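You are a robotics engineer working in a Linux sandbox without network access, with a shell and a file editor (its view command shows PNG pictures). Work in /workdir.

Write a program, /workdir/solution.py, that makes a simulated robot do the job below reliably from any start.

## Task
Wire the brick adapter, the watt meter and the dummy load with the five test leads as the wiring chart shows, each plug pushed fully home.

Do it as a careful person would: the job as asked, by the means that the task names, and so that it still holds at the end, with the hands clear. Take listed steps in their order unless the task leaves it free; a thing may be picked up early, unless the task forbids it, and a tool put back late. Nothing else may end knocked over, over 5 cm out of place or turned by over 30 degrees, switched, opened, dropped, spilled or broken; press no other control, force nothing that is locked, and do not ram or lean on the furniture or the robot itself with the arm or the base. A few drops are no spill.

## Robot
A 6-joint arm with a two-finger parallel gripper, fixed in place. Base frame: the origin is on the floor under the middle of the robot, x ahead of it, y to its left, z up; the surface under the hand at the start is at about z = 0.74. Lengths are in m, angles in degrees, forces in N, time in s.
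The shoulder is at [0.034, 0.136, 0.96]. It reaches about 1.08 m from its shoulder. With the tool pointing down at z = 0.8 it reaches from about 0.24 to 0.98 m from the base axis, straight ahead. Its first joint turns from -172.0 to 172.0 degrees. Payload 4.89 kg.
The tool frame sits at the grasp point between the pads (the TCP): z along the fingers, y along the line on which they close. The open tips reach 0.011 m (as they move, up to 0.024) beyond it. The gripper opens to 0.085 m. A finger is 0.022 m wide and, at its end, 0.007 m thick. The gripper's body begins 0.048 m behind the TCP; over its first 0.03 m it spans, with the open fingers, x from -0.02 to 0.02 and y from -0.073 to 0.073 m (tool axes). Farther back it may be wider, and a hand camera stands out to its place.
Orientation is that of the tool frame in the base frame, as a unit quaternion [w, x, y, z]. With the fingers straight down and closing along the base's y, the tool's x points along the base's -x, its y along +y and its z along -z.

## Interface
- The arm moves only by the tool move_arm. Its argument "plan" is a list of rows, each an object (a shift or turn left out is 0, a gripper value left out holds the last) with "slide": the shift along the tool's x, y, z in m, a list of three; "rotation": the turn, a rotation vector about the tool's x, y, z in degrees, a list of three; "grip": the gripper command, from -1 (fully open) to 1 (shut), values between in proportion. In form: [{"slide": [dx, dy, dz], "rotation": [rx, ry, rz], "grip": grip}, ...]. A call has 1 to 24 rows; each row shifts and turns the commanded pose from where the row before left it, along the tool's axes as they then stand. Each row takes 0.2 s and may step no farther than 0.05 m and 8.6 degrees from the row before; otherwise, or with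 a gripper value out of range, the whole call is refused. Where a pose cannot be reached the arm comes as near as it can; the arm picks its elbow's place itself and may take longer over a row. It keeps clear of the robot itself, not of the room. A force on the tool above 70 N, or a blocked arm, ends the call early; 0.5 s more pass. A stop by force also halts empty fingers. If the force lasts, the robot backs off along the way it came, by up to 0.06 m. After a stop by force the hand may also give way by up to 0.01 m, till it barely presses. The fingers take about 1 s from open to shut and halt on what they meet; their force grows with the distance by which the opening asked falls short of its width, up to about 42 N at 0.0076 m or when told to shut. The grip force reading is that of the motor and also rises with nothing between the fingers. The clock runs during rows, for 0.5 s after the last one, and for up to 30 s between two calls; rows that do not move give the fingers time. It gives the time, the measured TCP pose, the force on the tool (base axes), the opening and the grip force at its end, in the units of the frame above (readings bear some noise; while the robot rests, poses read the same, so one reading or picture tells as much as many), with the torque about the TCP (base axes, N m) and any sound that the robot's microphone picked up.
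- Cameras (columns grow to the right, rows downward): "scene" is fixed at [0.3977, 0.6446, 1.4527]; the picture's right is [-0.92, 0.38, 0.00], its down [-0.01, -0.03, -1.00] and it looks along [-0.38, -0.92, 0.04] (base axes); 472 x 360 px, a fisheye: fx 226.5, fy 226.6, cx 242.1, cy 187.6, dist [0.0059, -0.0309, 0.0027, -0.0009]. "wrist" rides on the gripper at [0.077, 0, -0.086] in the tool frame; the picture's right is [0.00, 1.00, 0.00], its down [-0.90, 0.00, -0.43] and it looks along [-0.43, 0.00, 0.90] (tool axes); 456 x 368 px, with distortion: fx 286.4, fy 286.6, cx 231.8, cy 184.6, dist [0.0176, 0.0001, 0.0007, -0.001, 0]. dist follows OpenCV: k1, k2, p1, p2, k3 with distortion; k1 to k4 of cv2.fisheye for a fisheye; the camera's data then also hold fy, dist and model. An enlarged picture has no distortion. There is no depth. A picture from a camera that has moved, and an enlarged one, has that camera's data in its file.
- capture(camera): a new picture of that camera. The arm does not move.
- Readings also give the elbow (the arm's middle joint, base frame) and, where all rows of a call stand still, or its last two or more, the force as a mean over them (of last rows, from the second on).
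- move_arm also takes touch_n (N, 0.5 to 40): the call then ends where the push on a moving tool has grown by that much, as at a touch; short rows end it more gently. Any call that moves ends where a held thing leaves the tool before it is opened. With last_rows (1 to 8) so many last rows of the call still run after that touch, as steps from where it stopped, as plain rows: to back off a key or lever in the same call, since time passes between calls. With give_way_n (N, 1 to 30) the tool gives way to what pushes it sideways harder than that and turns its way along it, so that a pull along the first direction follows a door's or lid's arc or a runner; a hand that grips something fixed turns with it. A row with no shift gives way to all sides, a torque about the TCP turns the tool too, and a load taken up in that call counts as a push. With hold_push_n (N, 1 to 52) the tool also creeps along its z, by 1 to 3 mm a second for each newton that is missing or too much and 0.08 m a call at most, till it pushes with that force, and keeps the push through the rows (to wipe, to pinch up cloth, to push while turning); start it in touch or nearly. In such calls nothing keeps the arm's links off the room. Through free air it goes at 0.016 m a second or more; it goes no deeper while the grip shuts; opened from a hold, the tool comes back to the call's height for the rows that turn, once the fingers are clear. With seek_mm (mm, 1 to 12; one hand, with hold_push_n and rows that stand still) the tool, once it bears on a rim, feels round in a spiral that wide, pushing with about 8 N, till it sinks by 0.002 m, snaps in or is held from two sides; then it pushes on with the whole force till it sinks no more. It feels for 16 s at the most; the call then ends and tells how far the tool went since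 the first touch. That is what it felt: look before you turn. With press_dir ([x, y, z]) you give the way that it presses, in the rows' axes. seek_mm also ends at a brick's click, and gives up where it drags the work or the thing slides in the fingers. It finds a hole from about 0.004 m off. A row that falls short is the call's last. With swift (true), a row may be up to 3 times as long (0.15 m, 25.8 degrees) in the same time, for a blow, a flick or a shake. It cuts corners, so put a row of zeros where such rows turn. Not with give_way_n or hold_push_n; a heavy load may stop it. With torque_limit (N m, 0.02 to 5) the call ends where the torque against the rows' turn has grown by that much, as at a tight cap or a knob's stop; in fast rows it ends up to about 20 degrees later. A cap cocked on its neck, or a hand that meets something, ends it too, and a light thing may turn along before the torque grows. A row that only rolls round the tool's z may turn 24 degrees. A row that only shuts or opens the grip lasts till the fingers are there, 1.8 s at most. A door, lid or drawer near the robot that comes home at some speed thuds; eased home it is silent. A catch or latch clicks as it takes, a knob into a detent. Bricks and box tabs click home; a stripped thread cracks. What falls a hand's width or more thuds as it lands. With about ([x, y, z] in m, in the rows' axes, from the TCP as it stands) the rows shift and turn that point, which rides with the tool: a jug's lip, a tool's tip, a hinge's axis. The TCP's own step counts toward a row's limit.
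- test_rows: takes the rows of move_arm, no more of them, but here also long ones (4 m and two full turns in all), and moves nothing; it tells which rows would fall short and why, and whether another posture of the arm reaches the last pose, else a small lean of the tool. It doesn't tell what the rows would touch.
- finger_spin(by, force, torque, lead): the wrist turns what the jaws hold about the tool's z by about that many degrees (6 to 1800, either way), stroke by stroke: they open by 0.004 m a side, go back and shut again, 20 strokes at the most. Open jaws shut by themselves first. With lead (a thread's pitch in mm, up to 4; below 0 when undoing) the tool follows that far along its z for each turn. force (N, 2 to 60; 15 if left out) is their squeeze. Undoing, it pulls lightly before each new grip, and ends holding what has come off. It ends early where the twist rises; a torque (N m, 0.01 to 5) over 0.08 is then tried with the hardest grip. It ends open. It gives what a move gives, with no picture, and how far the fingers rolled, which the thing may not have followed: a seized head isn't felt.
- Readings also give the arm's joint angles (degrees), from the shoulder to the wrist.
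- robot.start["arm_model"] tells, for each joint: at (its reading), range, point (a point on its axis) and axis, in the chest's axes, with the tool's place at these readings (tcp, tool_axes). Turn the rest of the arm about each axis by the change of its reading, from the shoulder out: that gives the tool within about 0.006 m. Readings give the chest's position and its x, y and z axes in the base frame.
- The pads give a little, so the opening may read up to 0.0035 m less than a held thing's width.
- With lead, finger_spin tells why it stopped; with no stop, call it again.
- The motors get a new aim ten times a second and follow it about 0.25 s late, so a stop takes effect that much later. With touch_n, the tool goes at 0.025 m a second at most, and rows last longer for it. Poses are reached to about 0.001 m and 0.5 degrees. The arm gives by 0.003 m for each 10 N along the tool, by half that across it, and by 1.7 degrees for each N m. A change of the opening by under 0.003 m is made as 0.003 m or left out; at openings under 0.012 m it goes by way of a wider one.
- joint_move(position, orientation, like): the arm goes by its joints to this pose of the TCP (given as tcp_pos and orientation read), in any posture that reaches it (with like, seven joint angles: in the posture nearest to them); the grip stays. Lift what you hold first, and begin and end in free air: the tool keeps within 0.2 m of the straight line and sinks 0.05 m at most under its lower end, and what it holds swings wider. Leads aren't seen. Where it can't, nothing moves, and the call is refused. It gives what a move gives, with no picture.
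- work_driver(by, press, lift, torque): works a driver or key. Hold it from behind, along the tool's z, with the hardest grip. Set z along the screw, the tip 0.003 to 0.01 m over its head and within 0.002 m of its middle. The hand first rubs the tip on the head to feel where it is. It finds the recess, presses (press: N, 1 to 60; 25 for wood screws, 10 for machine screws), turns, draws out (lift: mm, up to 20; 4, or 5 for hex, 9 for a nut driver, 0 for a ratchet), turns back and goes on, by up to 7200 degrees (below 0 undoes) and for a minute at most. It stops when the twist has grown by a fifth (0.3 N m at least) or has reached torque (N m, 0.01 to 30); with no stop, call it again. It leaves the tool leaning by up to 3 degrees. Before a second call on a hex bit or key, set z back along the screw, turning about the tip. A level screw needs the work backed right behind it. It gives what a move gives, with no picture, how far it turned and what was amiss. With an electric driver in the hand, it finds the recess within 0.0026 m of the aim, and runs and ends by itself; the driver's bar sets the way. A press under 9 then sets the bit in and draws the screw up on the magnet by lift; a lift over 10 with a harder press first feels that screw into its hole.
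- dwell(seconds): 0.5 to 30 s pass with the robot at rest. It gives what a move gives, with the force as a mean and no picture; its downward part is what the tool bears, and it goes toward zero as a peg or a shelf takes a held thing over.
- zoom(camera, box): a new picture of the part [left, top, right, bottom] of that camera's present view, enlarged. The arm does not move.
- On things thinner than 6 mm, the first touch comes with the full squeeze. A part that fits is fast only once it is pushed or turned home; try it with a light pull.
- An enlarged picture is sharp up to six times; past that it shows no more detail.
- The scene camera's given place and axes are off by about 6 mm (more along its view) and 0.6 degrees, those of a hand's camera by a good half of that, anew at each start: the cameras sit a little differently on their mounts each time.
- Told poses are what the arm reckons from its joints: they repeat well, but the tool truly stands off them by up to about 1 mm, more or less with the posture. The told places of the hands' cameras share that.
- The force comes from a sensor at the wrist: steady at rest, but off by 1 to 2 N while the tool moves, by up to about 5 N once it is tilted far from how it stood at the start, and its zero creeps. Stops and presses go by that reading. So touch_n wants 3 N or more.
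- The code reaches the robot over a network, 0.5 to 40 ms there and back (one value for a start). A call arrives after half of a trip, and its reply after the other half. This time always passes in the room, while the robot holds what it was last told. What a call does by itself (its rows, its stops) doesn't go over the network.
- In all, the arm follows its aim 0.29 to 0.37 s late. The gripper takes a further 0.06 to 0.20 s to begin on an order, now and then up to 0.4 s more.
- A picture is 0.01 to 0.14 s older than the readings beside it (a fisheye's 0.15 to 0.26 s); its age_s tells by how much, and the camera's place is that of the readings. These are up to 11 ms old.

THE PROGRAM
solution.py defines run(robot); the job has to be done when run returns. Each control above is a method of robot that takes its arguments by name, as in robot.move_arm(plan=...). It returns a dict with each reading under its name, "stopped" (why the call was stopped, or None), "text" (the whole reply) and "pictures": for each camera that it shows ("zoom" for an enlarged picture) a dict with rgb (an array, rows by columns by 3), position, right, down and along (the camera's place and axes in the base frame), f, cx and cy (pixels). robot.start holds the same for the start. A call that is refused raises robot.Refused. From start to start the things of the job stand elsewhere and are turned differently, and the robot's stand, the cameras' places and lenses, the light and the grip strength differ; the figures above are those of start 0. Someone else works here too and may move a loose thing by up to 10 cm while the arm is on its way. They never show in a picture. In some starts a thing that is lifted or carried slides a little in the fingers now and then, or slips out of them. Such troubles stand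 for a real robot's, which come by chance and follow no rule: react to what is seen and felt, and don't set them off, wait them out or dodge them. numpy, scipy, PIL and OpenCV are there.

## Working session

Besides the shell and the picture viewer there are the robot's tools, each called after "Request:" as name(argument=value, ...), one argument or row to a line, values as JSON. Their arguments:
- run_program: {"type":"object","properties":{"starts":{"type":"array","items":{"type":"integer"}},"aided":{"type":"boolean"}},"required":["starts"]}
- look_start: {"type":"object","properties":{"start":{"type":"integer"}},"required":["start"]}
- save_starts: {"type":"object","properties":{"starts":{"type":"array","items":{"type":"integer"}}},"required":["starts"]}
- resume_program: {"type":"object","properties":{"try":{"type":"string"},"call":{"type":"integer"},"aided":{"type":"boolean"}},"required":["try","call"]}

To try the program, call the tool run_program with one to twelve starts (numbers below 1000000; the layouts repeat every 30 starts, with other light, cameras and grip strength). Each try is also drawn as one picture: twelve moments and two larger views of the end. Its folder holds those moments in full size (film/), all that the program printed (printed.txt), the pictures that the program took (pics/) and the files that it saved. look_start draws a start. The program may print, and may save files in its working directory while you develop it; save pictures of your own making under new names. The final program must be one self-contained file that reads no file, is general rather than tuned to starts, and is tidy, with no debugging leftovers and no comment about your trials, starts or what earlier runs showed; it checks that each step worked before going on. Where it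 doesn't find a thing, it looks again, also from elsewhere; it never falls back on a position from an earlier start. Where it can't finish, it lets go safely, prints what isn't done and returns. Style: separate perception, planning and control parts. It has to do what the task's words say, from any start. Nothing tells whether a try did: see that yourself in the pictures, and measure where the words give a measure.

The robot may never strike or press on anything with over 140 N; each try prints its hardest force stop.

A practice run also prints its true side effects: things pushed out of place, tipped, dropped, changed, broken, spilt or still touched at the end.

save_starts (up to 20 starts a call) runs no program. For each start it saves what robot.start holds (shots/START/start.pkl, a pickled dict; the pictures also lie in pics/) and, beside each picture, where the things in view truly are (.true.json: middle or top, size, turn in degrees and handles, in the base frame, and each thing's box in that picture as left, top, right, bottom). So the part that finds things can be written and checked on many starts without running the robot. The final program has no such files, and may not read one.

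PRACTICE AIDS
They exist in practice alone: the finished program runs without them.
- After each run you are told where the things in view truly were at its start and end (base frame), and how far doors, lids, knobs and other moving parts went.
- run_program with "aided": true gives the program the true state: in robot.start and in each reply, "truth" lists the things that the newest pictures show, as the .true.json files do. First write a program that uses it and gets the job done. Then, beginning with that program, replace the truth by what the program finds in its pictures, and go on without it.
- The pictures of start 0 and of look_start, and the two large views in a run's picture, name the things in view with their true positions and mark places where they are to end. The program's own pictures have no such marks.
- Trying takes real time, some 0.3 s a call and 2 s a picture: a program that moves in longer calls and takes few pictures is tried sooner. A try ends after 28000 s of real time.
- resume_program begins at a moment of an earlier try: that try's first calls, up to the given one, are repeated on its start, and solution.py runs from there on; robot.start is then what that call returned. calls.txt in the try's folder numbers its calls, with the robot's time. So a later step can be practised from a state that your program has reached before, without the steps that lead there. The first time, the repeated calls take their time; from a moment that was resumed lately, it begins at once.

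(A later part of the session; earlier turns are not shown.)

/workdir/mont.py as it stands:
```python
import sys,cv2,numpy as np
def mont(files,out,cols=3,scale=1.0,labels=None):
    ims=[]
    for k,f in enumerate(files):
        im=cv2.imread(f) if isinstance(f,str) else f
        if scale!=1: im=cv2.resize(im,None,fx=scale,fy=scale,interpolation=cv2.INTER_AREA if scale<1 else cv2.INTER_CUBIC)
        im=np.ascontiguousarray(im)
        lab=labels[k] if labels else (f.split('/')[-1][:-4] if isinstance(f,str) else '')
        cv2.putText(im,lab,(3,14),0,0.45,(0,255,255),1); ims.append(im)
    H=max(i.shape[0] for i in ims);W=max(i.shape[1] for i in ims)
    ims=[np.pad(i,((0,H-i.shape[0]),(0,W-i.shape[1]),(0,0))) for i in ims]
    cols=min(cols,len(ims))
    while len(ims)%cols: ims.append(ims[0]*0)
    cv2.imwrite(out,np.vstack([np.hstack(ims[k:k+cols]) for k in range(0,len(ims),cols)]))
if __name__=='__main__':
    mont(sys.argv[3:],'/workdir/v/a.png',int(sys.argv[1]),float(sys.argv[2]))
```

Request:
run_program(
  starts=[151,152,153,154,155,156,157,158,159,160,170,172],
)

```text
start 151: the program ran to its end; ended at 761 s after 692 calls; force stops 0; side effects: none; picture: runs/032_start151/film.png
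truly, at the start (base frame, m): red test lead middle [0.634, 0.16, 0.743]; red banana plug middle [0.447, 0.156, 0.746], turned 91.0 degrees; black test lead middle [0.716, 0.084, 0.743]; black banana plug middle [0.903, 0.09, 0.746], turned 92.0 degrees; black banana plug middle [0.529, 0.079, 0.746], turned 92.0 degrees; orange test lead middle [0.785, 0.245, 0.743]; orange banana plug middle [0.598, 0.235, 0.746], turned 95.0 degrees; blue test lead middle [0.733, 0.143, 0.743]; blue banana plug middle [0.546, 0.134, 0.746], turned 93.0 degrees; green test lead middle [0.668, 0.233, 0.743]; green banana plug middle [0.855, 0.215, 0.746], turned 84.0 degrees; green banana plug middle [0.482, 0.251, 0.746], turned 84.0 degrees; dummy load middle [0.546, -0.027, 0.765], turned -174.0 degrees; wiring chart middle [0.764, -0.214, 0.873], turned 179.0 degrees; watt meter middle [0.738, -0.032, 0.764], turned 175.0 degrees
truly, at the end (base frame, m): red test lead middle [0.893, -0.054, 0.843]; red banana plug middle [0.948, 0.012, 0.803], turned 73.0 degrees; red banana plug middle [0.809, -0.016, 0.801], turned 91.0 degrees; black test lead middle [0.857, -0.051, 0.852]; black banana plug middle [0.775, -0.013, 0.801], turned -118.0 degrees; black banana plug middle [0.913, 0.014, 0.803], turned 21.0 degrees; orange test lead middle [0.632, -0.029, 0.871]; orange banana plug middle [0.74, -0.01, 0.801], turned 107.0 degrees; orange banana plug middle [0.508, 0.002, 0.803], turned 88.0 degrees; blue test lead middle [0.653, -0.006, 0.84]; blue banana plug middle [0.705, -0.006, 0.801], turned 63.0 degrees; blue banana plug middle [0.543, 0.005, 0.803], turned 110.0 degrees; green test lead middle [0.578, -0.001, 0.832]; green banana plug middle [0.67, -0.003, 0.801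], turned -111.0 degrees; green banana plug middle [0.577, 0.009, 0.803], turned -32.0 degrees; watt meter middle [0.738, -0.032, 0.764], turned 175.0 degrees
All five leads are plugged in as the chart shows.

start 152: the program ran to its end; ended at 824 s after 752 calls; force stops 0; side effects: none; picture: runs/032_start152/film.png
truly, at the start (base frame, m): red test lead middle [0.869, 0.254, 0.744]; red banana plug middle [0.683, 0.264, 0.746], turned 89.0 degrees; black test lead middle [0.803, 0.186, 0.743]; black banana plug middle [0.99, 0.19, 0.746], turned 91.0 degrees; black banana plug middle [0.616, 0.182, 0.746], turned 91.0 degrees; orange test lead middle [0.819, 0.351, 0.743]; orange banana plug middle [1.006, 0.349, 0.746], turned 90.0 degrees; orange banana plug middle [0.632, 0.352, 0.746], turned 90.0 degrees; blue test lead middle [0.777, 0.236, 0.744]; blue banana plug middle [0.964, 0.239, 0.746], turned 93.0 degrees; blue banana plug middle [0.591, 0.254, 0.746], turned 80.0 degrees; green test lead middle [0.681, 0.241, 0.743]; green banana plug middle [0.86, 0.295, 0.746], turned 104.0 degrees; green banana plug middle [0.502, 0.189, 0.746], turned 104.0 degrees; wiring chart middle [0.722, -0.14, 0.873], turned 180.0 degrees; dummy load middle [0.597, 0.087, 0.765], turned 180.0 degrees
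truly, at the end (base frame, m): red test lead middle [0.941, 0.067, 0.877]; red banana plug middle [0.993, 0.107, 0.803], turned 140.0 degrees; red banana plug middle [0.858, 0.11, 0.801], turned 80.0 degrees; black test lead middle [0.861, 0.101, 0.826]; black banana plug middle [0.959, 0.102, 0.803], turned -49.0 degrees; black banana plug middle [0.824, 0.109, 0.801], turned 13.0 degrees; orange test lead middle [0.678, 0.102, 0.845]; orange banana plug middle [0.789, 0.109, 0.801], turned 112.0 degrees; orange banana plug middle [0.562, 0.12, 0.803], turned 72.0 degrees; blue test lead middle [0.69, 0.076, 0.827]; blue banana plug middle [0.754, 0.109, 0.801], turned 67.0 degrees; blue banana plug middle [0.597, 0.12, 0.803], turned 101.0 degrees; green test lead middle [0.705, 0.127, 0.811]; green banana plug middle [0.632, 0.12, 0.803], turned 69.0 degrees; green banana plug middle [0.719, 0.108, 0.801], turned 83.0 degrees; watt meter middle [0.789, 0.087, 0.764], turned -179.0 degrees
All five leads are plugged in as the chart shows.

start 153: the program ran to its end; ended at 747 s after 699 calls; force stops 0; side effects: none; picture: runs/032_start153/film.png
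truly, at the start (base frame, m): red test lead middle [0.768, 0.26, 0.743]; red banana plug middle [0.955, 0.26, 0.746], turned 90.0 degrees; red banana plug middle [0.581, 0.26, 0.746], turned 90.0 degrees; black test lead middle [0.78, 0.188, 0.743]; black banana plug middle [0.593, 0.188, 0.746], turned 90.0 degrees; orange test lead middle [0.689, 0.307, 0.743]; orange banana plug middle [0.502, 0.3, 0.746], turned 92.0 degrees; blue test lead middle [0.779, 0.224, 0.743]; blue banana plug middle [0.592, 0.221, 0.746], turned 91.0 degrees; green test lead middle [0.859, 0.299, 0.743]; green banana plug middle [0.672, 0.299, 0.746], turned 90.0 degrees; wiring chart middle [0.823, -0.132, 0.873], turned 177.0 degrees; dummy load middle [0.591, 0.085, 0.765], turned 174.0 degrees; watt meter middle [0.789, 0.088, 0.764], turned -171.0 degrees
truly, at the end (base frame, m): red test lead middle [0.943, 0.09, 0.883]; red banana plug middle [0.994, 0.128, 0.803], turned 95.0 degrees; red banana plug middle [0.855, 0.12, 0.801], turned 107.0 degrees; black test lead middle [0.91, 0.087, 0.836]; black banana plug middle [0.959, 0.128, 0.803], turned 87.0 degrees; black banana plug middle [0.821, 0.115, 0.801], turned 116.0 degrees; orange test lead middle [0.682, 0.09, 0.872]; orange banana plug middle [0.786, 0.109, 0.801], turned 120.0 degrees; orange banana plug middle [0.56, 0.121, 0.803], turned 87.0 degrees; blue test lead middle [0.697, 0.118, 0.82]; blue banana plug middle [0.595, 0.118, 0.803], turned 72.0 degrees; blue banana plug middle [0.752, 0.104, 0.801], turned 113.0 degrees; green test lead middle [0.715, 0.11, 0.826]; green banana plug middle [0.63, 0.114, 0.803], turned 64.0 degrees; green banana plug middle [0.717, 0.099, 0.801], turned 71.0 degrees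; watt meter middle [0.789, 0.088, 0.764], turned -171.0 degrees
All five leads are plugged in as the chart shows.

start 154: the program ran to its end; ended at 891 s after 783 calls; force stops 0; side effects: none; picture: runs/032_start154/film.png
truly, at the start (base frame, m): red test lead middle [0.695, 0.27, 0.743]; red banana plug middle [0.881, 0.275, 0.746], turned 96.0 degrees; red banana plug middle [0.508, 0.279, 0.746], turned 86.0 degrees; black test lead middle [0.771, 0.19, 0.743]; black banana plug middle [0.958, 0.192, 0.746], turned 91.0 degrees; black banana plug middle [0.584, 0.188, 0.746], turned 91.0 degrees; orange test lead middle [0.755, 0.358, 0.743]; orange banana plug middle [0.942, 0.372, 0.746], turned 94.0 degrees; orange banana plug middle [0.569, 0.345, 0.746], turned 94.0 degrees; blue test lead middle [0.839, 0.226, 0.744]; blue banana plug middle [0.653, 0.232, 0.746], turned 78.0 degrees; green test lead middle [0.761, 0.235, 0.744]; green banana plug middle [0.944, 0.247, 0.746], turned 105.0 degrees; green banana plug middle [0.575, 0.248, 0.746], turned 89.0 degrees; dummy load middle [0.578, 0.09, 0.765], turned 179.0 degrees
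truly, at the end (base frame, m): red test lead middle [0.919, 0.054, 0.867]; red banana plug middle [0.973, 0.094, 0.803], turned 97.0 degrees; red banana plug middle [0.842, 0.111, 0.801], turned 77.0 degrees; black test lead middle [0.856, 0.064, 0.843]; black banana plug middle [0.808, 0.111, 0.801], turned 158.0 degrees; black banana plug middle [0.938, 0.095, 0.803], turned 170.0 degrees; orange test lead middle [0.666, 0.083, 0.84]; orange banana plug middle [0.772, 0.111, 0.801], turned 112.0 degrees; orange banana plug middle [0.544, 0.123, 0.803], turned 91.0 degrees; blue test lead middle [0.678, 0.126, 0.828]; blue banana plug middle [0.738, 0.111, 0.801], turned -26.0 degrees; blue banana plug middle [0.579, 0.123, 0.803], turned 131.0 degrees; green test lead middle [0.699, 0.118, 0.824]; green banana plug middle [0.614, 0.122, 0.803], turned 69.0 degrees; green banana plug middle [0.702, 0.111, 0.801], turned 101.0 degrees; watt meter middle [0.772, 0.089, 0.764], turned -180.0 degrees
All five leads are plugged in as the chart shows.

start 155: the program ran to its end; ended at 793 s after 734 calls; force stops 0; side effects: none; picture: runs/032_start155/film.png
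truly, at the start (base frame, m): red test lead middle [0.657, 0.143, 0.743]; red banana plug middle [0.844, 0.142, 0.746], turned 90.0 degrees; red banana plug middle [0.47, 0.143, 0.746], turned 90.0 degrees; black test lead middle [0.746, 0.086, 0.743]; black banana plug middle [0.932, 0.079, 0.746], turned 88.0 degrees; black banana plug middle [0.559, 0.092, 0.746], turned 88.0 degrees; orange test lead middle [0.808, 0.222, 0.743]; orange banana plug middle [0.993, 0.198, 0.746], turned 83.0 degrees; orange banana plug middle [0.622, 0.244, 0.746], turned 83.0 degrees; blue test lead middle [0.77, 0.152, 0.743]; blue banana plug middle [0.956, 0.163, 0.746], turned 93.0 degrees; blue banana plug middle [0.586, 0.125, 0.746], turned 105.0 degrees; green test lead middle [0.658, 0.239, 0.744]; green banana plug middle [0.832, 0.291, 0.746], turned 121.0 degrees; green banana plug middle [0.473, 0.24, 0.746], turned 86.0 degrees; dummy load middle [0.544, -0.009, 0.765], turned 173.0 degrees
truly, at the end (base frame, m): red test lead middle [0.874, -0.023, 0.864]; red banana plug middle [0.933, 0.02, 0.803], turned 68.0 degrees; red banana plug middle [0.801, 0.035, 0.801], turned 104.0 degrees; black test lead middle [0.862, 0.028, 0.829]; black banana plug middle [0.767, 0.029, 0.801], turned 66.0 degrees; black banana plug middle [0.898, 0.02, 0.803], turned 74.0 degrees; orange test lead middle [0.633, -0.002, 0.872]; orange banana plug middle [0.732, 0.024, 0.801], turned 111.0 degrees; orange banana plug middle [0.513, 0.028, 0.803], turned 86.0 degrees; blue test lead middle [0.641, -0.015, 0.827]; blue banana plug middle [0.697, 0.019, 0.801], turned 65.0 degrees; blue banana plug middle [0.548, 0.024, 0.803], turned 93.0 degrees; green test lead middle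 [0.649, 0.035, 0.808]; green banana plug middle [0.583, 0.02, 0.803], turned 71.0 degrees; green banana plug middle [0.663, 0.014, 0.801], turned 112.0 degrees; watt meter middle [0.735, 0.003, 0.764], turned -171.0 degrees
All five leads are plugged in as the chart shows.

start 156: the program ran to its end; ended at 766 s after 719 calls; force stops 0; side effects: none; picture: runs/032_start156/film.png
truly, at the start (base frame, m): red test lead middle [0.768, 0.26, 0.743]; red banana plug middle [0.955, 0.26, 0.746], turned 90.0 degrees; red banana plug middle [0.581, 0.26, 0.746], turned 90.0 degrees; black test lead middle [0.776, 0.192, 0.743]; black banana plug middle [0.963, 0.193, 0.746], turned 90.0 degrees; black banana plug middle [0.589, 0.191, 0.746], turned 90.0 degrees; orange test lead middle [0.814, 0.346, 0.743]; orange banana plug middle [1.001, 0.343, 0.746], turned 89.0 degrees; orange banana plug middle [0.627, 0.348, 0.746], turned 89.0 degrees; blue test lead middle [0.792, 0.224, 0.743]; blue banana plug middle [0.979, 0.224, 0.746], turned 90.0 degrees; blue banana plug middle [0.605, 0.224, 0.746], turned 90.0 degrees; green test lead middle [0.862, 0.308, 0.743]; green banana plug middle [1.049, 0.31, 0.746], turned 91.0 degrees; green banana plug middle [0.675, 0.307, 0.746], turned 91.0 degrees; dummy load middle [0.576, 0.066, 0.765], turned 177.0 degrees
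truly, at the end (base frame, m): red test lead middle [0.925, 0.07, 0.887]; red banana plug middle [0.975, 0.094, 0.803], turned 83.0 degrees; red banana plug middle [0.848, 0.111, 0.801], turned 107.0 degrees; black test lead middle [0.893, 0.068, 0.83]; black banana plug middle [0.94, 0.097, 0.803], turned 83.0 degrees; black banana plug middle [0.813, 0.107, 0.801], turned 113.0 degrees; orange test lead middle [0.668, 0.102, 0.832]; orange banana plug middle [0.779, 0.102, 0.801], turned 76.0 degrees; orange banana plug middle [0.543, 0.101, 0.803], turned 100.0 degrees; blue test lead middle [0.693, 0.088, 0.844]; blue banana plug middle [0.744, 0.097, 0.801], turned 111.0 degrees; blue banana plug middle [0.578, 0.099, 0.803], turned 91.0 degrees; green test lead middle [0.678, 0.054, 0.884]; green banana plug middle [0.709, 0.092, 0.801], turned 67.0 degrees; green banana plug middle [0.613, 0.097, 0.803], turned 77.0 degrees; watt meter middle [0.782, 0.08, 0.764], turned -172.0 degrees
All five leads are plugged in as the chart shows.

start 157: the program ran to its end; ended at 808 s after 717 calls; force stops 0; side effects: none; picture: runs/032_start157/film.png
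truly, at the start (base frame, m): red test lead middle [0.87, 0.287, 0.743]; red banana plug middle [0.684, 0.266, 0.746], turned 96.0 degrees; black test lead middle [0.854, 0.176, 0.743]; black banana plug middle [0.669, 0.161, 0.746], turned 98.0 degrees; orange test lead middle [0.805, 0.346, 0.743]; blue test lead middle [0.699, 0.165, 0.743]; blue banana plug middle [0.879, 0.122, 0.746], turned 68.0 degrees; blue banana plug middle [0.513, 0.174, 0.746], turned 90.0 degrees; green test lead middle [0.772, 0.296, 0.743]; dummy load middle [0.606, 0.064, 0.765], turned -178.0 degrees; watt meter middle [0.787, 0.063, 0.764], turned 173.0 degrees; wiring chart middle [0.832, -0.145, 0.873], turned 175.0 degrees
truly, at the end (base frame, m): red test lead middle [0.943, 0.039, 0.839]; red banana plug middle [0.994, 0.104, 0.803], turned 88.0 degrees; red banana plug middle [0.859, 0.076, 0.801], turned 90.0 degrees; black test lead middle [0.853, 0.082, 0.846]; black banana plug middle [0.825, 0.08, 0.801], turned 150.0 degrees; black banana plug middle [0.959, 0.104, 0.803], turned 44.0 degrees; orange test lead middle [0.687, 0.094, 0.83]; orange banana plug middle [0.79, 0.085, 0.801], turned 70.0 degrees; orange banana plug middle [0.569, 0.095, 0.803], turned 97.0 degrees; blue test lead middle [0.671, 0.096, 0.829]; blue banana plug middle [0.755, 0.089, 0.801], turned 59.0 degrees; blue banana plug middle [0.604, 0.097, 0.803], turned 45.0 degrees; green test lead middle [0.708, 0.045, 0.861]; green banana plug middle [0.721, 0.094, 0.801], turned 117.0 degrees; green banana plug middle [0.639, 0.098, 0.803], turned 72.0 degrees; watt meter middle [0.787, 0.063, 0.764], turned 173.0 degrees
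All five leads are plugged in as the chart shows.

start 158: the program ran to its end; ended at 751 s after 697 calls; force stops 0; side effects: none; picture: runs/032_start158/film.png
truly, at the start (base frame, m): red test lead middle [0.772, 0.209, 0.743]; red banana plug middle [0.585, 0.208, 0.746], turned 90.0 degrees; black test lead middle [0.747, 0.142, 0.743]; black banana plug middle [0.56, 0.143, 0.746], turned 90.0 degrees; orange test lead middle [0.788, 0.305, 0.743]; orange banana plug middle [0.601, 0.321, 0.746], turned 85.0 degrees; blue test lead middle [0.792, 0.174, 0.743]; blue banana plug middle [0.605, 0.174, 0.746], turned 90.0 degrees; green test lead middle [0.749, 0.26, 0.743]; green banana plug middle [0.935, 0.25, 0.746], turned 87.0 degrees; green banana plug middle [0.562, 0.271, 0.746], turned 87.0 degrees
truly, at the end (base frame, m): red test lead middle [0.916, 0.054, 0.818]; red banana plug middle [0.983, 0.074, 0.803], turned 37.0 degrees; red banana plug middle [0.85, 0.05, 0.801], turned 98.0 degrees; black test lead middle [0.85, 0.053, 0.826]; black banana plug middle [0.949, 0.076, 0.803], turned -52.0 degrees; black banana plug middle [0.815, 0.051, 0.801], turned 12.0 degrees; orange test lead middle [0.683, 0.058, 0.844]; orange banana plug middle [0.78, 0.052, 0.801], turned 111.0 degrees; orange banana plug middle [0.555, 0.07, 0.803], turned 86.0 degrees; blue test lead middle [0.702, 0.045, 0.848]; blue banana plug middle [0.745, 0.053, 0.801], turned 113.0 degrees; blue banana plug middle [0.59, 0.066, 0.803], turned 87.0 degrees; green test lead middle [0.687, 0.014, 0.881]; green banana plug middle [0.71, 0.054, 0.801], turned 112.0 degrees; green banana plug middle [0.624, 0.061, 0.803], turned 74.0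 degrees; watt meter middle [0.779, 0.03, 0.764], turned 179.0 degrees
All five leads are plugged in as the chart shows.

start 159: the program ran to its end; ended at 717 s after 696 calls; force stops 0; side effects: none; picture: runs/032_start159/film.png
truly, at the start (base frame, m): red test lead middle [0.653, 0.232, 0.743]; red banana plug middle [0.839, 0.226, 0.746], turned 88.0 degrees; red banana plug middle [0.466, 0.239, 0.746], turned 88.0 degrees; black test lead middle [0.73, 0.138, 0.743]; black banana plug middle [0.917, 0.138, 0.746], turned 90.0 degrees; black banana plug middle [0.543, 0.138, 0.746], turned 90.0 degrees; orange test lead middle [0.853, 0.285, 0.743]; orange banana plug middle [1.04, 0.274, 0.746], turned 86.0 degrees; orange banana plug middle [0.667, 0.297, 0.746], turned 86.0 degrees; blue test lead middle [0.752, 0.19, 0.743]; blue banana plug middle [0.939, 0.193, 0.746], turned 91.0 degrees; blue banana plug middle [0.565, 0.187, 0.746], turned 91.0 degrees; green test lead middle [0.807, 0.258, 0.745]; green banana plug middle [0.991, 0.237, 0.746], turned 90.0 degrees; green banana plug middle [0.631, 0.314, 0.747], turned 70.0 degrees; dummy load middle [0.533, 0.025, 0.765], turned -179.0 degrees
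truly, at the end (base frame, m): red test lead middle [0.884, 0.033, 0.883]; red banana plug middle [0.939, 0.07, 0.803], turned 80.0 degrees; red banana plug middle [0.798, 0.069, 0.801], turned 108.0 degrees; black test lead middle [0.853, 0.033, 0.86]; black banana plug middle [0.904, 0.075, 0.803], turned 70.0 degrees; black banana plug middle [0.764, 0.064, 0.801], turned 115.0 degrees; orange test lead middle [0.622, 0.036, 0.874]; orange banana plug middle [0.729, 0.059, 0.801], turned 76.0 degrees; orange banana plug middle [0.497, 0.058, 0.803], turned 94.0 degrees; blue test lead middle [0.628, 0.02, 0.879]; blue banana plug middle [0.695, 0.054, 0.801], turned 111.0 degrees; blue banana plug middle [0.532, 0.058, 0.803], turned 82.0 degrees; green test lead middle [0.632, 0.011, 0.88]; green banana plug middle [0.66, 0.049, 0.801], turned 111.0 degrees; green banana plug middle [0.567, 0.059, 0.803], turned 71.0 degrees; watt meter middle [0.732, 0.037, 0.764], turned -172.0 degrees
All five leads are plugged in as the chart shows.

start 160: the program ran to its end; ended at 767 s after 697 calls; force stops 0; side effects: none; picture: runs/032_start160/film.png
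truly, at the start (base frame, m): red test lead middle [0.768, 0.26, 0.743]; red banana plug middle [0.955, 0.26, 0.746], turned 90.0 degrees; red banana plug middle [0.581, 0.26, 0.746], turned 90.0 degrees; black test lead middle [0.704, 0.187, 0.743]; black banana plug middle [0.891, 0.185, 0.746], turned 89.0 degrees; black banana plug middle [0.517, 0.19, 0.746], turned 89.0 degrees; orange test lead middle [0.877, 0.318, 0.743]; orange banana plug middle [1.063, 0.297, 0.746], turned 83.0 degrees; orange banana plug middle [0.692, 0.343, 0.746], turned 79.0 degrees; blue test lead middle [0.775, 0.208, 0.743]; blue banana plug middle [0.588, 0.204, 0.746], turned 91.0 degrees; green test lead middle [0.781, 0.336, 0.743]; green banana plug middle [0.966, 0.359, 0.746], turned 97.0 degrees; green banana plug middle [0.595, 0.312, 0.746], turned 97.0 degrees; dummy load middle [0.604, 0.077, 0.765], turned -179.0 degrees
truly, at the end (base frame, m): red test lead middle [0.943, 0.081, 0.885]; red banana plug middle [0.988, 0.124, 0.803], turned 91.0 degrees; red banana plug middle [0.856, 0.1, 0.801], turned 109.0 degrees; black test lead middle [0.906, 0.072, 0.884]; black banana plug middle [0.953, 0.122, 0.803], turned 81.0 degrees; black banana plug middle [0.821, 0.094, 0.801], turned 81.0 degrees; orange test lead middle [0.687, 0.074, 0.874]; orange banana plug middle [0.787, 0.087, 0.801], turned 122.0 degrees; orange banana plug middle [0.568, 0.11, 0.803], turned 92.0 degrees; blue test lead middle [0.707, 0.075, 0.838]; blue banana plug middle [0.753, 0.082, 0.801], turned 68.0 degrees; blue banana plug middle [0.603, 0.11, 0.803], turned 73.0 degrees; green test lead middle [0.629, 0.086, 0.843]; green banana plug middle [0.718, 0.075, 0.801], turned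 -117.0 degrees; green banana plug middle [0.638, 0.111, 0.803], turned -37.0 degrees; watt meter middle [0.791, 0.066, 0.764], turned -170.0 degrees
All five leads are plugged in as the chart shows.

start 170: the program ran to its end; ended at 756 s after 698 calls; force stops 0; side effects: none; picture: runs/032_start170/film.png
truly, at the start (base frame, m): red test lead middle [0.836, 0.268, 0.743]; red banana plug middle [0.65, 0.258, 0.746], turned 97.0 degrees; black test lead middle [0.708, 0.188, 0.743]; black banana plug middle [0.521, 0.19, 0.746], turned 89.0 degrees; orange test lead middle [0.677, 0.339, 0.743]; orange banana plug middle [0.864, 0.332, 0.746], turned 88.0 degrees; orange banana plug middle [0.49, 0.347, 0.746], turned 88.0 degrees; blue test lead middle [0.796, 0.213, 0.743]; blue banana plug middle [0.609, 0.211, 0.746], turned 91.0 degrees; green test lead middle [0.651, 0.277, 0.743]; green banana plug middle [0.837, 0.293, 0.746], turned 95.0 degrees; green banana plug middle [0.465, 0.259, 0.746], turned 95.0 degrees; dummy load middle [0.544, 0.074, 0.765], turned 172.0 degrees
truly, at the end (base frame, m): red test lead middle [0.832, 0.108, 0.827]; red banana plug middle [0.925, 0.087, 0.803], turned -66.0 degrees; red banana plug middle [0.8, 0.125, 0.801], turned 15.0 degrees; black test lead middle [0.835, 0.073, 0.891]; black banana plug middle [0.89, 0.086, 0.803], turned 70.0 degrees; black banana plug middle [0.765, 0.122, 0.801], turned 104.0 degrees; orange test lead middle [0.635, 0.08, 0.858]; orange banana plug middle [0.73, 0.119, 0.801], turned 117.0 degrees; orange banana plug middle [0.514, 0.112, 0.803], turned 85.0 degrees; blue test lead middle [0.641, 0.066, 0.842]; blue banana plug middle [0.695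, 0.117, 0.801], turned 62.0 degrees; blue banana plug middle [0.548, 0.107, 0.803], turned 93.0 degrees; green test lead middle [0.652, 0.058, 0.836]; green banana plug middle [0.66, 0.114, 0.801], turned 108.0 degrees; green banana plug middle [0.583, 0.102, 0.803], turned 82.0 degrees; watt meter middle [0.732, 0.097, 0.764], turned -175.0 degrees
All five leads are plugged in as the chart shows.

start 172: the program ran to its end; ended at 745 s after 697 calls; force stops 0; side effects: none; picture: runs/032_start172/film.png
truly, at the start (base frame, m): red test lead middle [0.768, 0.26, 0.743]; red banana plug middle [0.955, 0.26, 0.746], turned 90.0 degrees; red banana plug middle [0.581, 0.26, 0.746], turned 90.0 degrees; black test lead middle [0.744, 0.186, 0.743]; black banana plug middle [0.931, 0.184, 0.746], turned 89.0 degrees; black banana plug middle [0.557, 0.188, 0.746], turned 89.0 degrees; orange test lead middle [0.838, 0.342, 0.743]; orange banana plug middle [1.025, 0.35, 0.746], turned 92.0 degrees; orange banana plug middle [0.651, 0.334, 0.746], turned 92.0 degrees; blue test lead middle [0.799, 0.224, 0.743]; blue banana plug middle [0.986, 0.224, 0.746], turned 90.0 degrees; blue banana plug middle [0.612, 0.224, 0.746], turned 90.0 degrees; green test lead middle [0.725, 0.309, 0.743]; green banana plug middle [0.912, 0.301, 0.746], turned 88.0 degrees; green banana plug middle [0.539, 0.317, 0.746], turned 87.0 degrees; dummy load middle [0.597, 0.07, 0.765], turned -175.0 degrees
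truly, at the end (base frame, m): red test lead middle [0.938, 0.079, 0.881]; red banana plug middle [0.99, 0.119, 0.803], turned 91.0 degrees; red banana plug middle [0.851, 0.113, 0.801], turned 104.0 degrees; black test lead middle [0.904, 0.078, 0.834]; black banana plug middle [0.955, 0.117, 0.803], turned 79.0 degrees; black banana plug middle [0.816, 0.111, 0.801], turned 112.0 degrees; orange test lead middle [0.682, 0.106, 0.833]; orange banana plug middle [0.781, 0.108, 0.801], turned 74.0 degrees; orange banana plug middle [0.559, 0.099, 0.803], turned 107.0 degrees; blue test lead middle [0.706, 0.095, 0.834]; blue banana plug middle [0.746, 0.104, 0.801], turned 73.0 degrees; blue banana plug middle [0.594, 0.103, 0.803], turned 110.0 degrees; green test lead middle [0.693, 0.062, 0.88]; green banana plug middle [0.711, 0.101, 0.801], turned 118.0 degrees; green banana plug middle [0.629, 0.106, 0.803], turned 76.0 degrees; watt meter middle [0.783, 0.086, 0.764], turned -175.0 degrees
All five leads are plugged in as the chart shows.
```

```bash
cd /workdir && cmp solution.py v/final_032.py && cat runs/032_*/printed.txt | sort | uniq -c; python3 - <<'E'
from dev import *
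rs=sorted(os.path.basename(r) for r in glob.glob('runs/032_*'))
print(sorted(os.listdir(f'runs/{rs[0]}/film')))
import ast,collections
src=open('solution.py').read(); t=ast.parse(src)
defs=[n.name for n in ast.walk(t) if isinstance(n,(ast.FunctionDef,ast.ClassDef))]+[x.id for n in t.body if isinstance(n,ast.Assign) for g in n.targets for x in ast.walk(g) if isinstance(x,ast.Name)]
print('unused',[d for d in defs if len(re.findall(r'\b'+d+r'\b',src))<2 and not d.startswith('__')])
E
grep -n '#' solution.py | cut -c1-130; grep -nE '^(import|from) ' solution.py; grep -niE '\b(start [0-9]|trial|run [0-9]|debug|pickle|imwrite|imread)' solution.py
```

```text
     12 All five leads are plugged in as the chart shows.
['00_0s.png', '01_37s.png', '02_63s.png', '03_98s.png', '04_140s.png', '05_180s.png', '06_257s.png', '07_321s.png', '08_440s.png', '09_608s.png', '10_678s.png', '11_761s.png']
unused []
15:# ======================================================================================
16:# What is known of the things and of the hand (metres, degrees, newtons)
17:# ======================================================================================
23:# A plug, along its axis from the front face of its body towards the tip of its pin.
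47:# The case is named by the lead colour that it could be taken for.
78:# ======================================================================================
79:# Perception
80:# ======================================================================================
163:# ---- instruments and their sockets ---------------------------------------------------
342:# ---- leads and plugs -----------------------------------------------------------------
715:# ---- the wiring chart ----------------------------------------------------------------
761:# ======================================================================================
762:# Planning
763:# ======================================================================================
1307:# ======================================================================================
1308:# Control
1309:# ======================================================================================
1427:    # ---- moving about ----
1455:    # ---- looking ----
1558:    # ---- taking a plug ----
1624:    # ---- seating a plug ----
1813:    # ---- the job ----
2:import collections
3:import contextlib
4:import copy
5:import functools
6:import itertools
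7:from dataclasses import dataclass, field, replace
9:import cv2
10:import numpy as np
11:from scipy import ndimage, optimize
12:from scipy.spatial import cKDTree
13:from scipy.spatial.transform import Rotation
```

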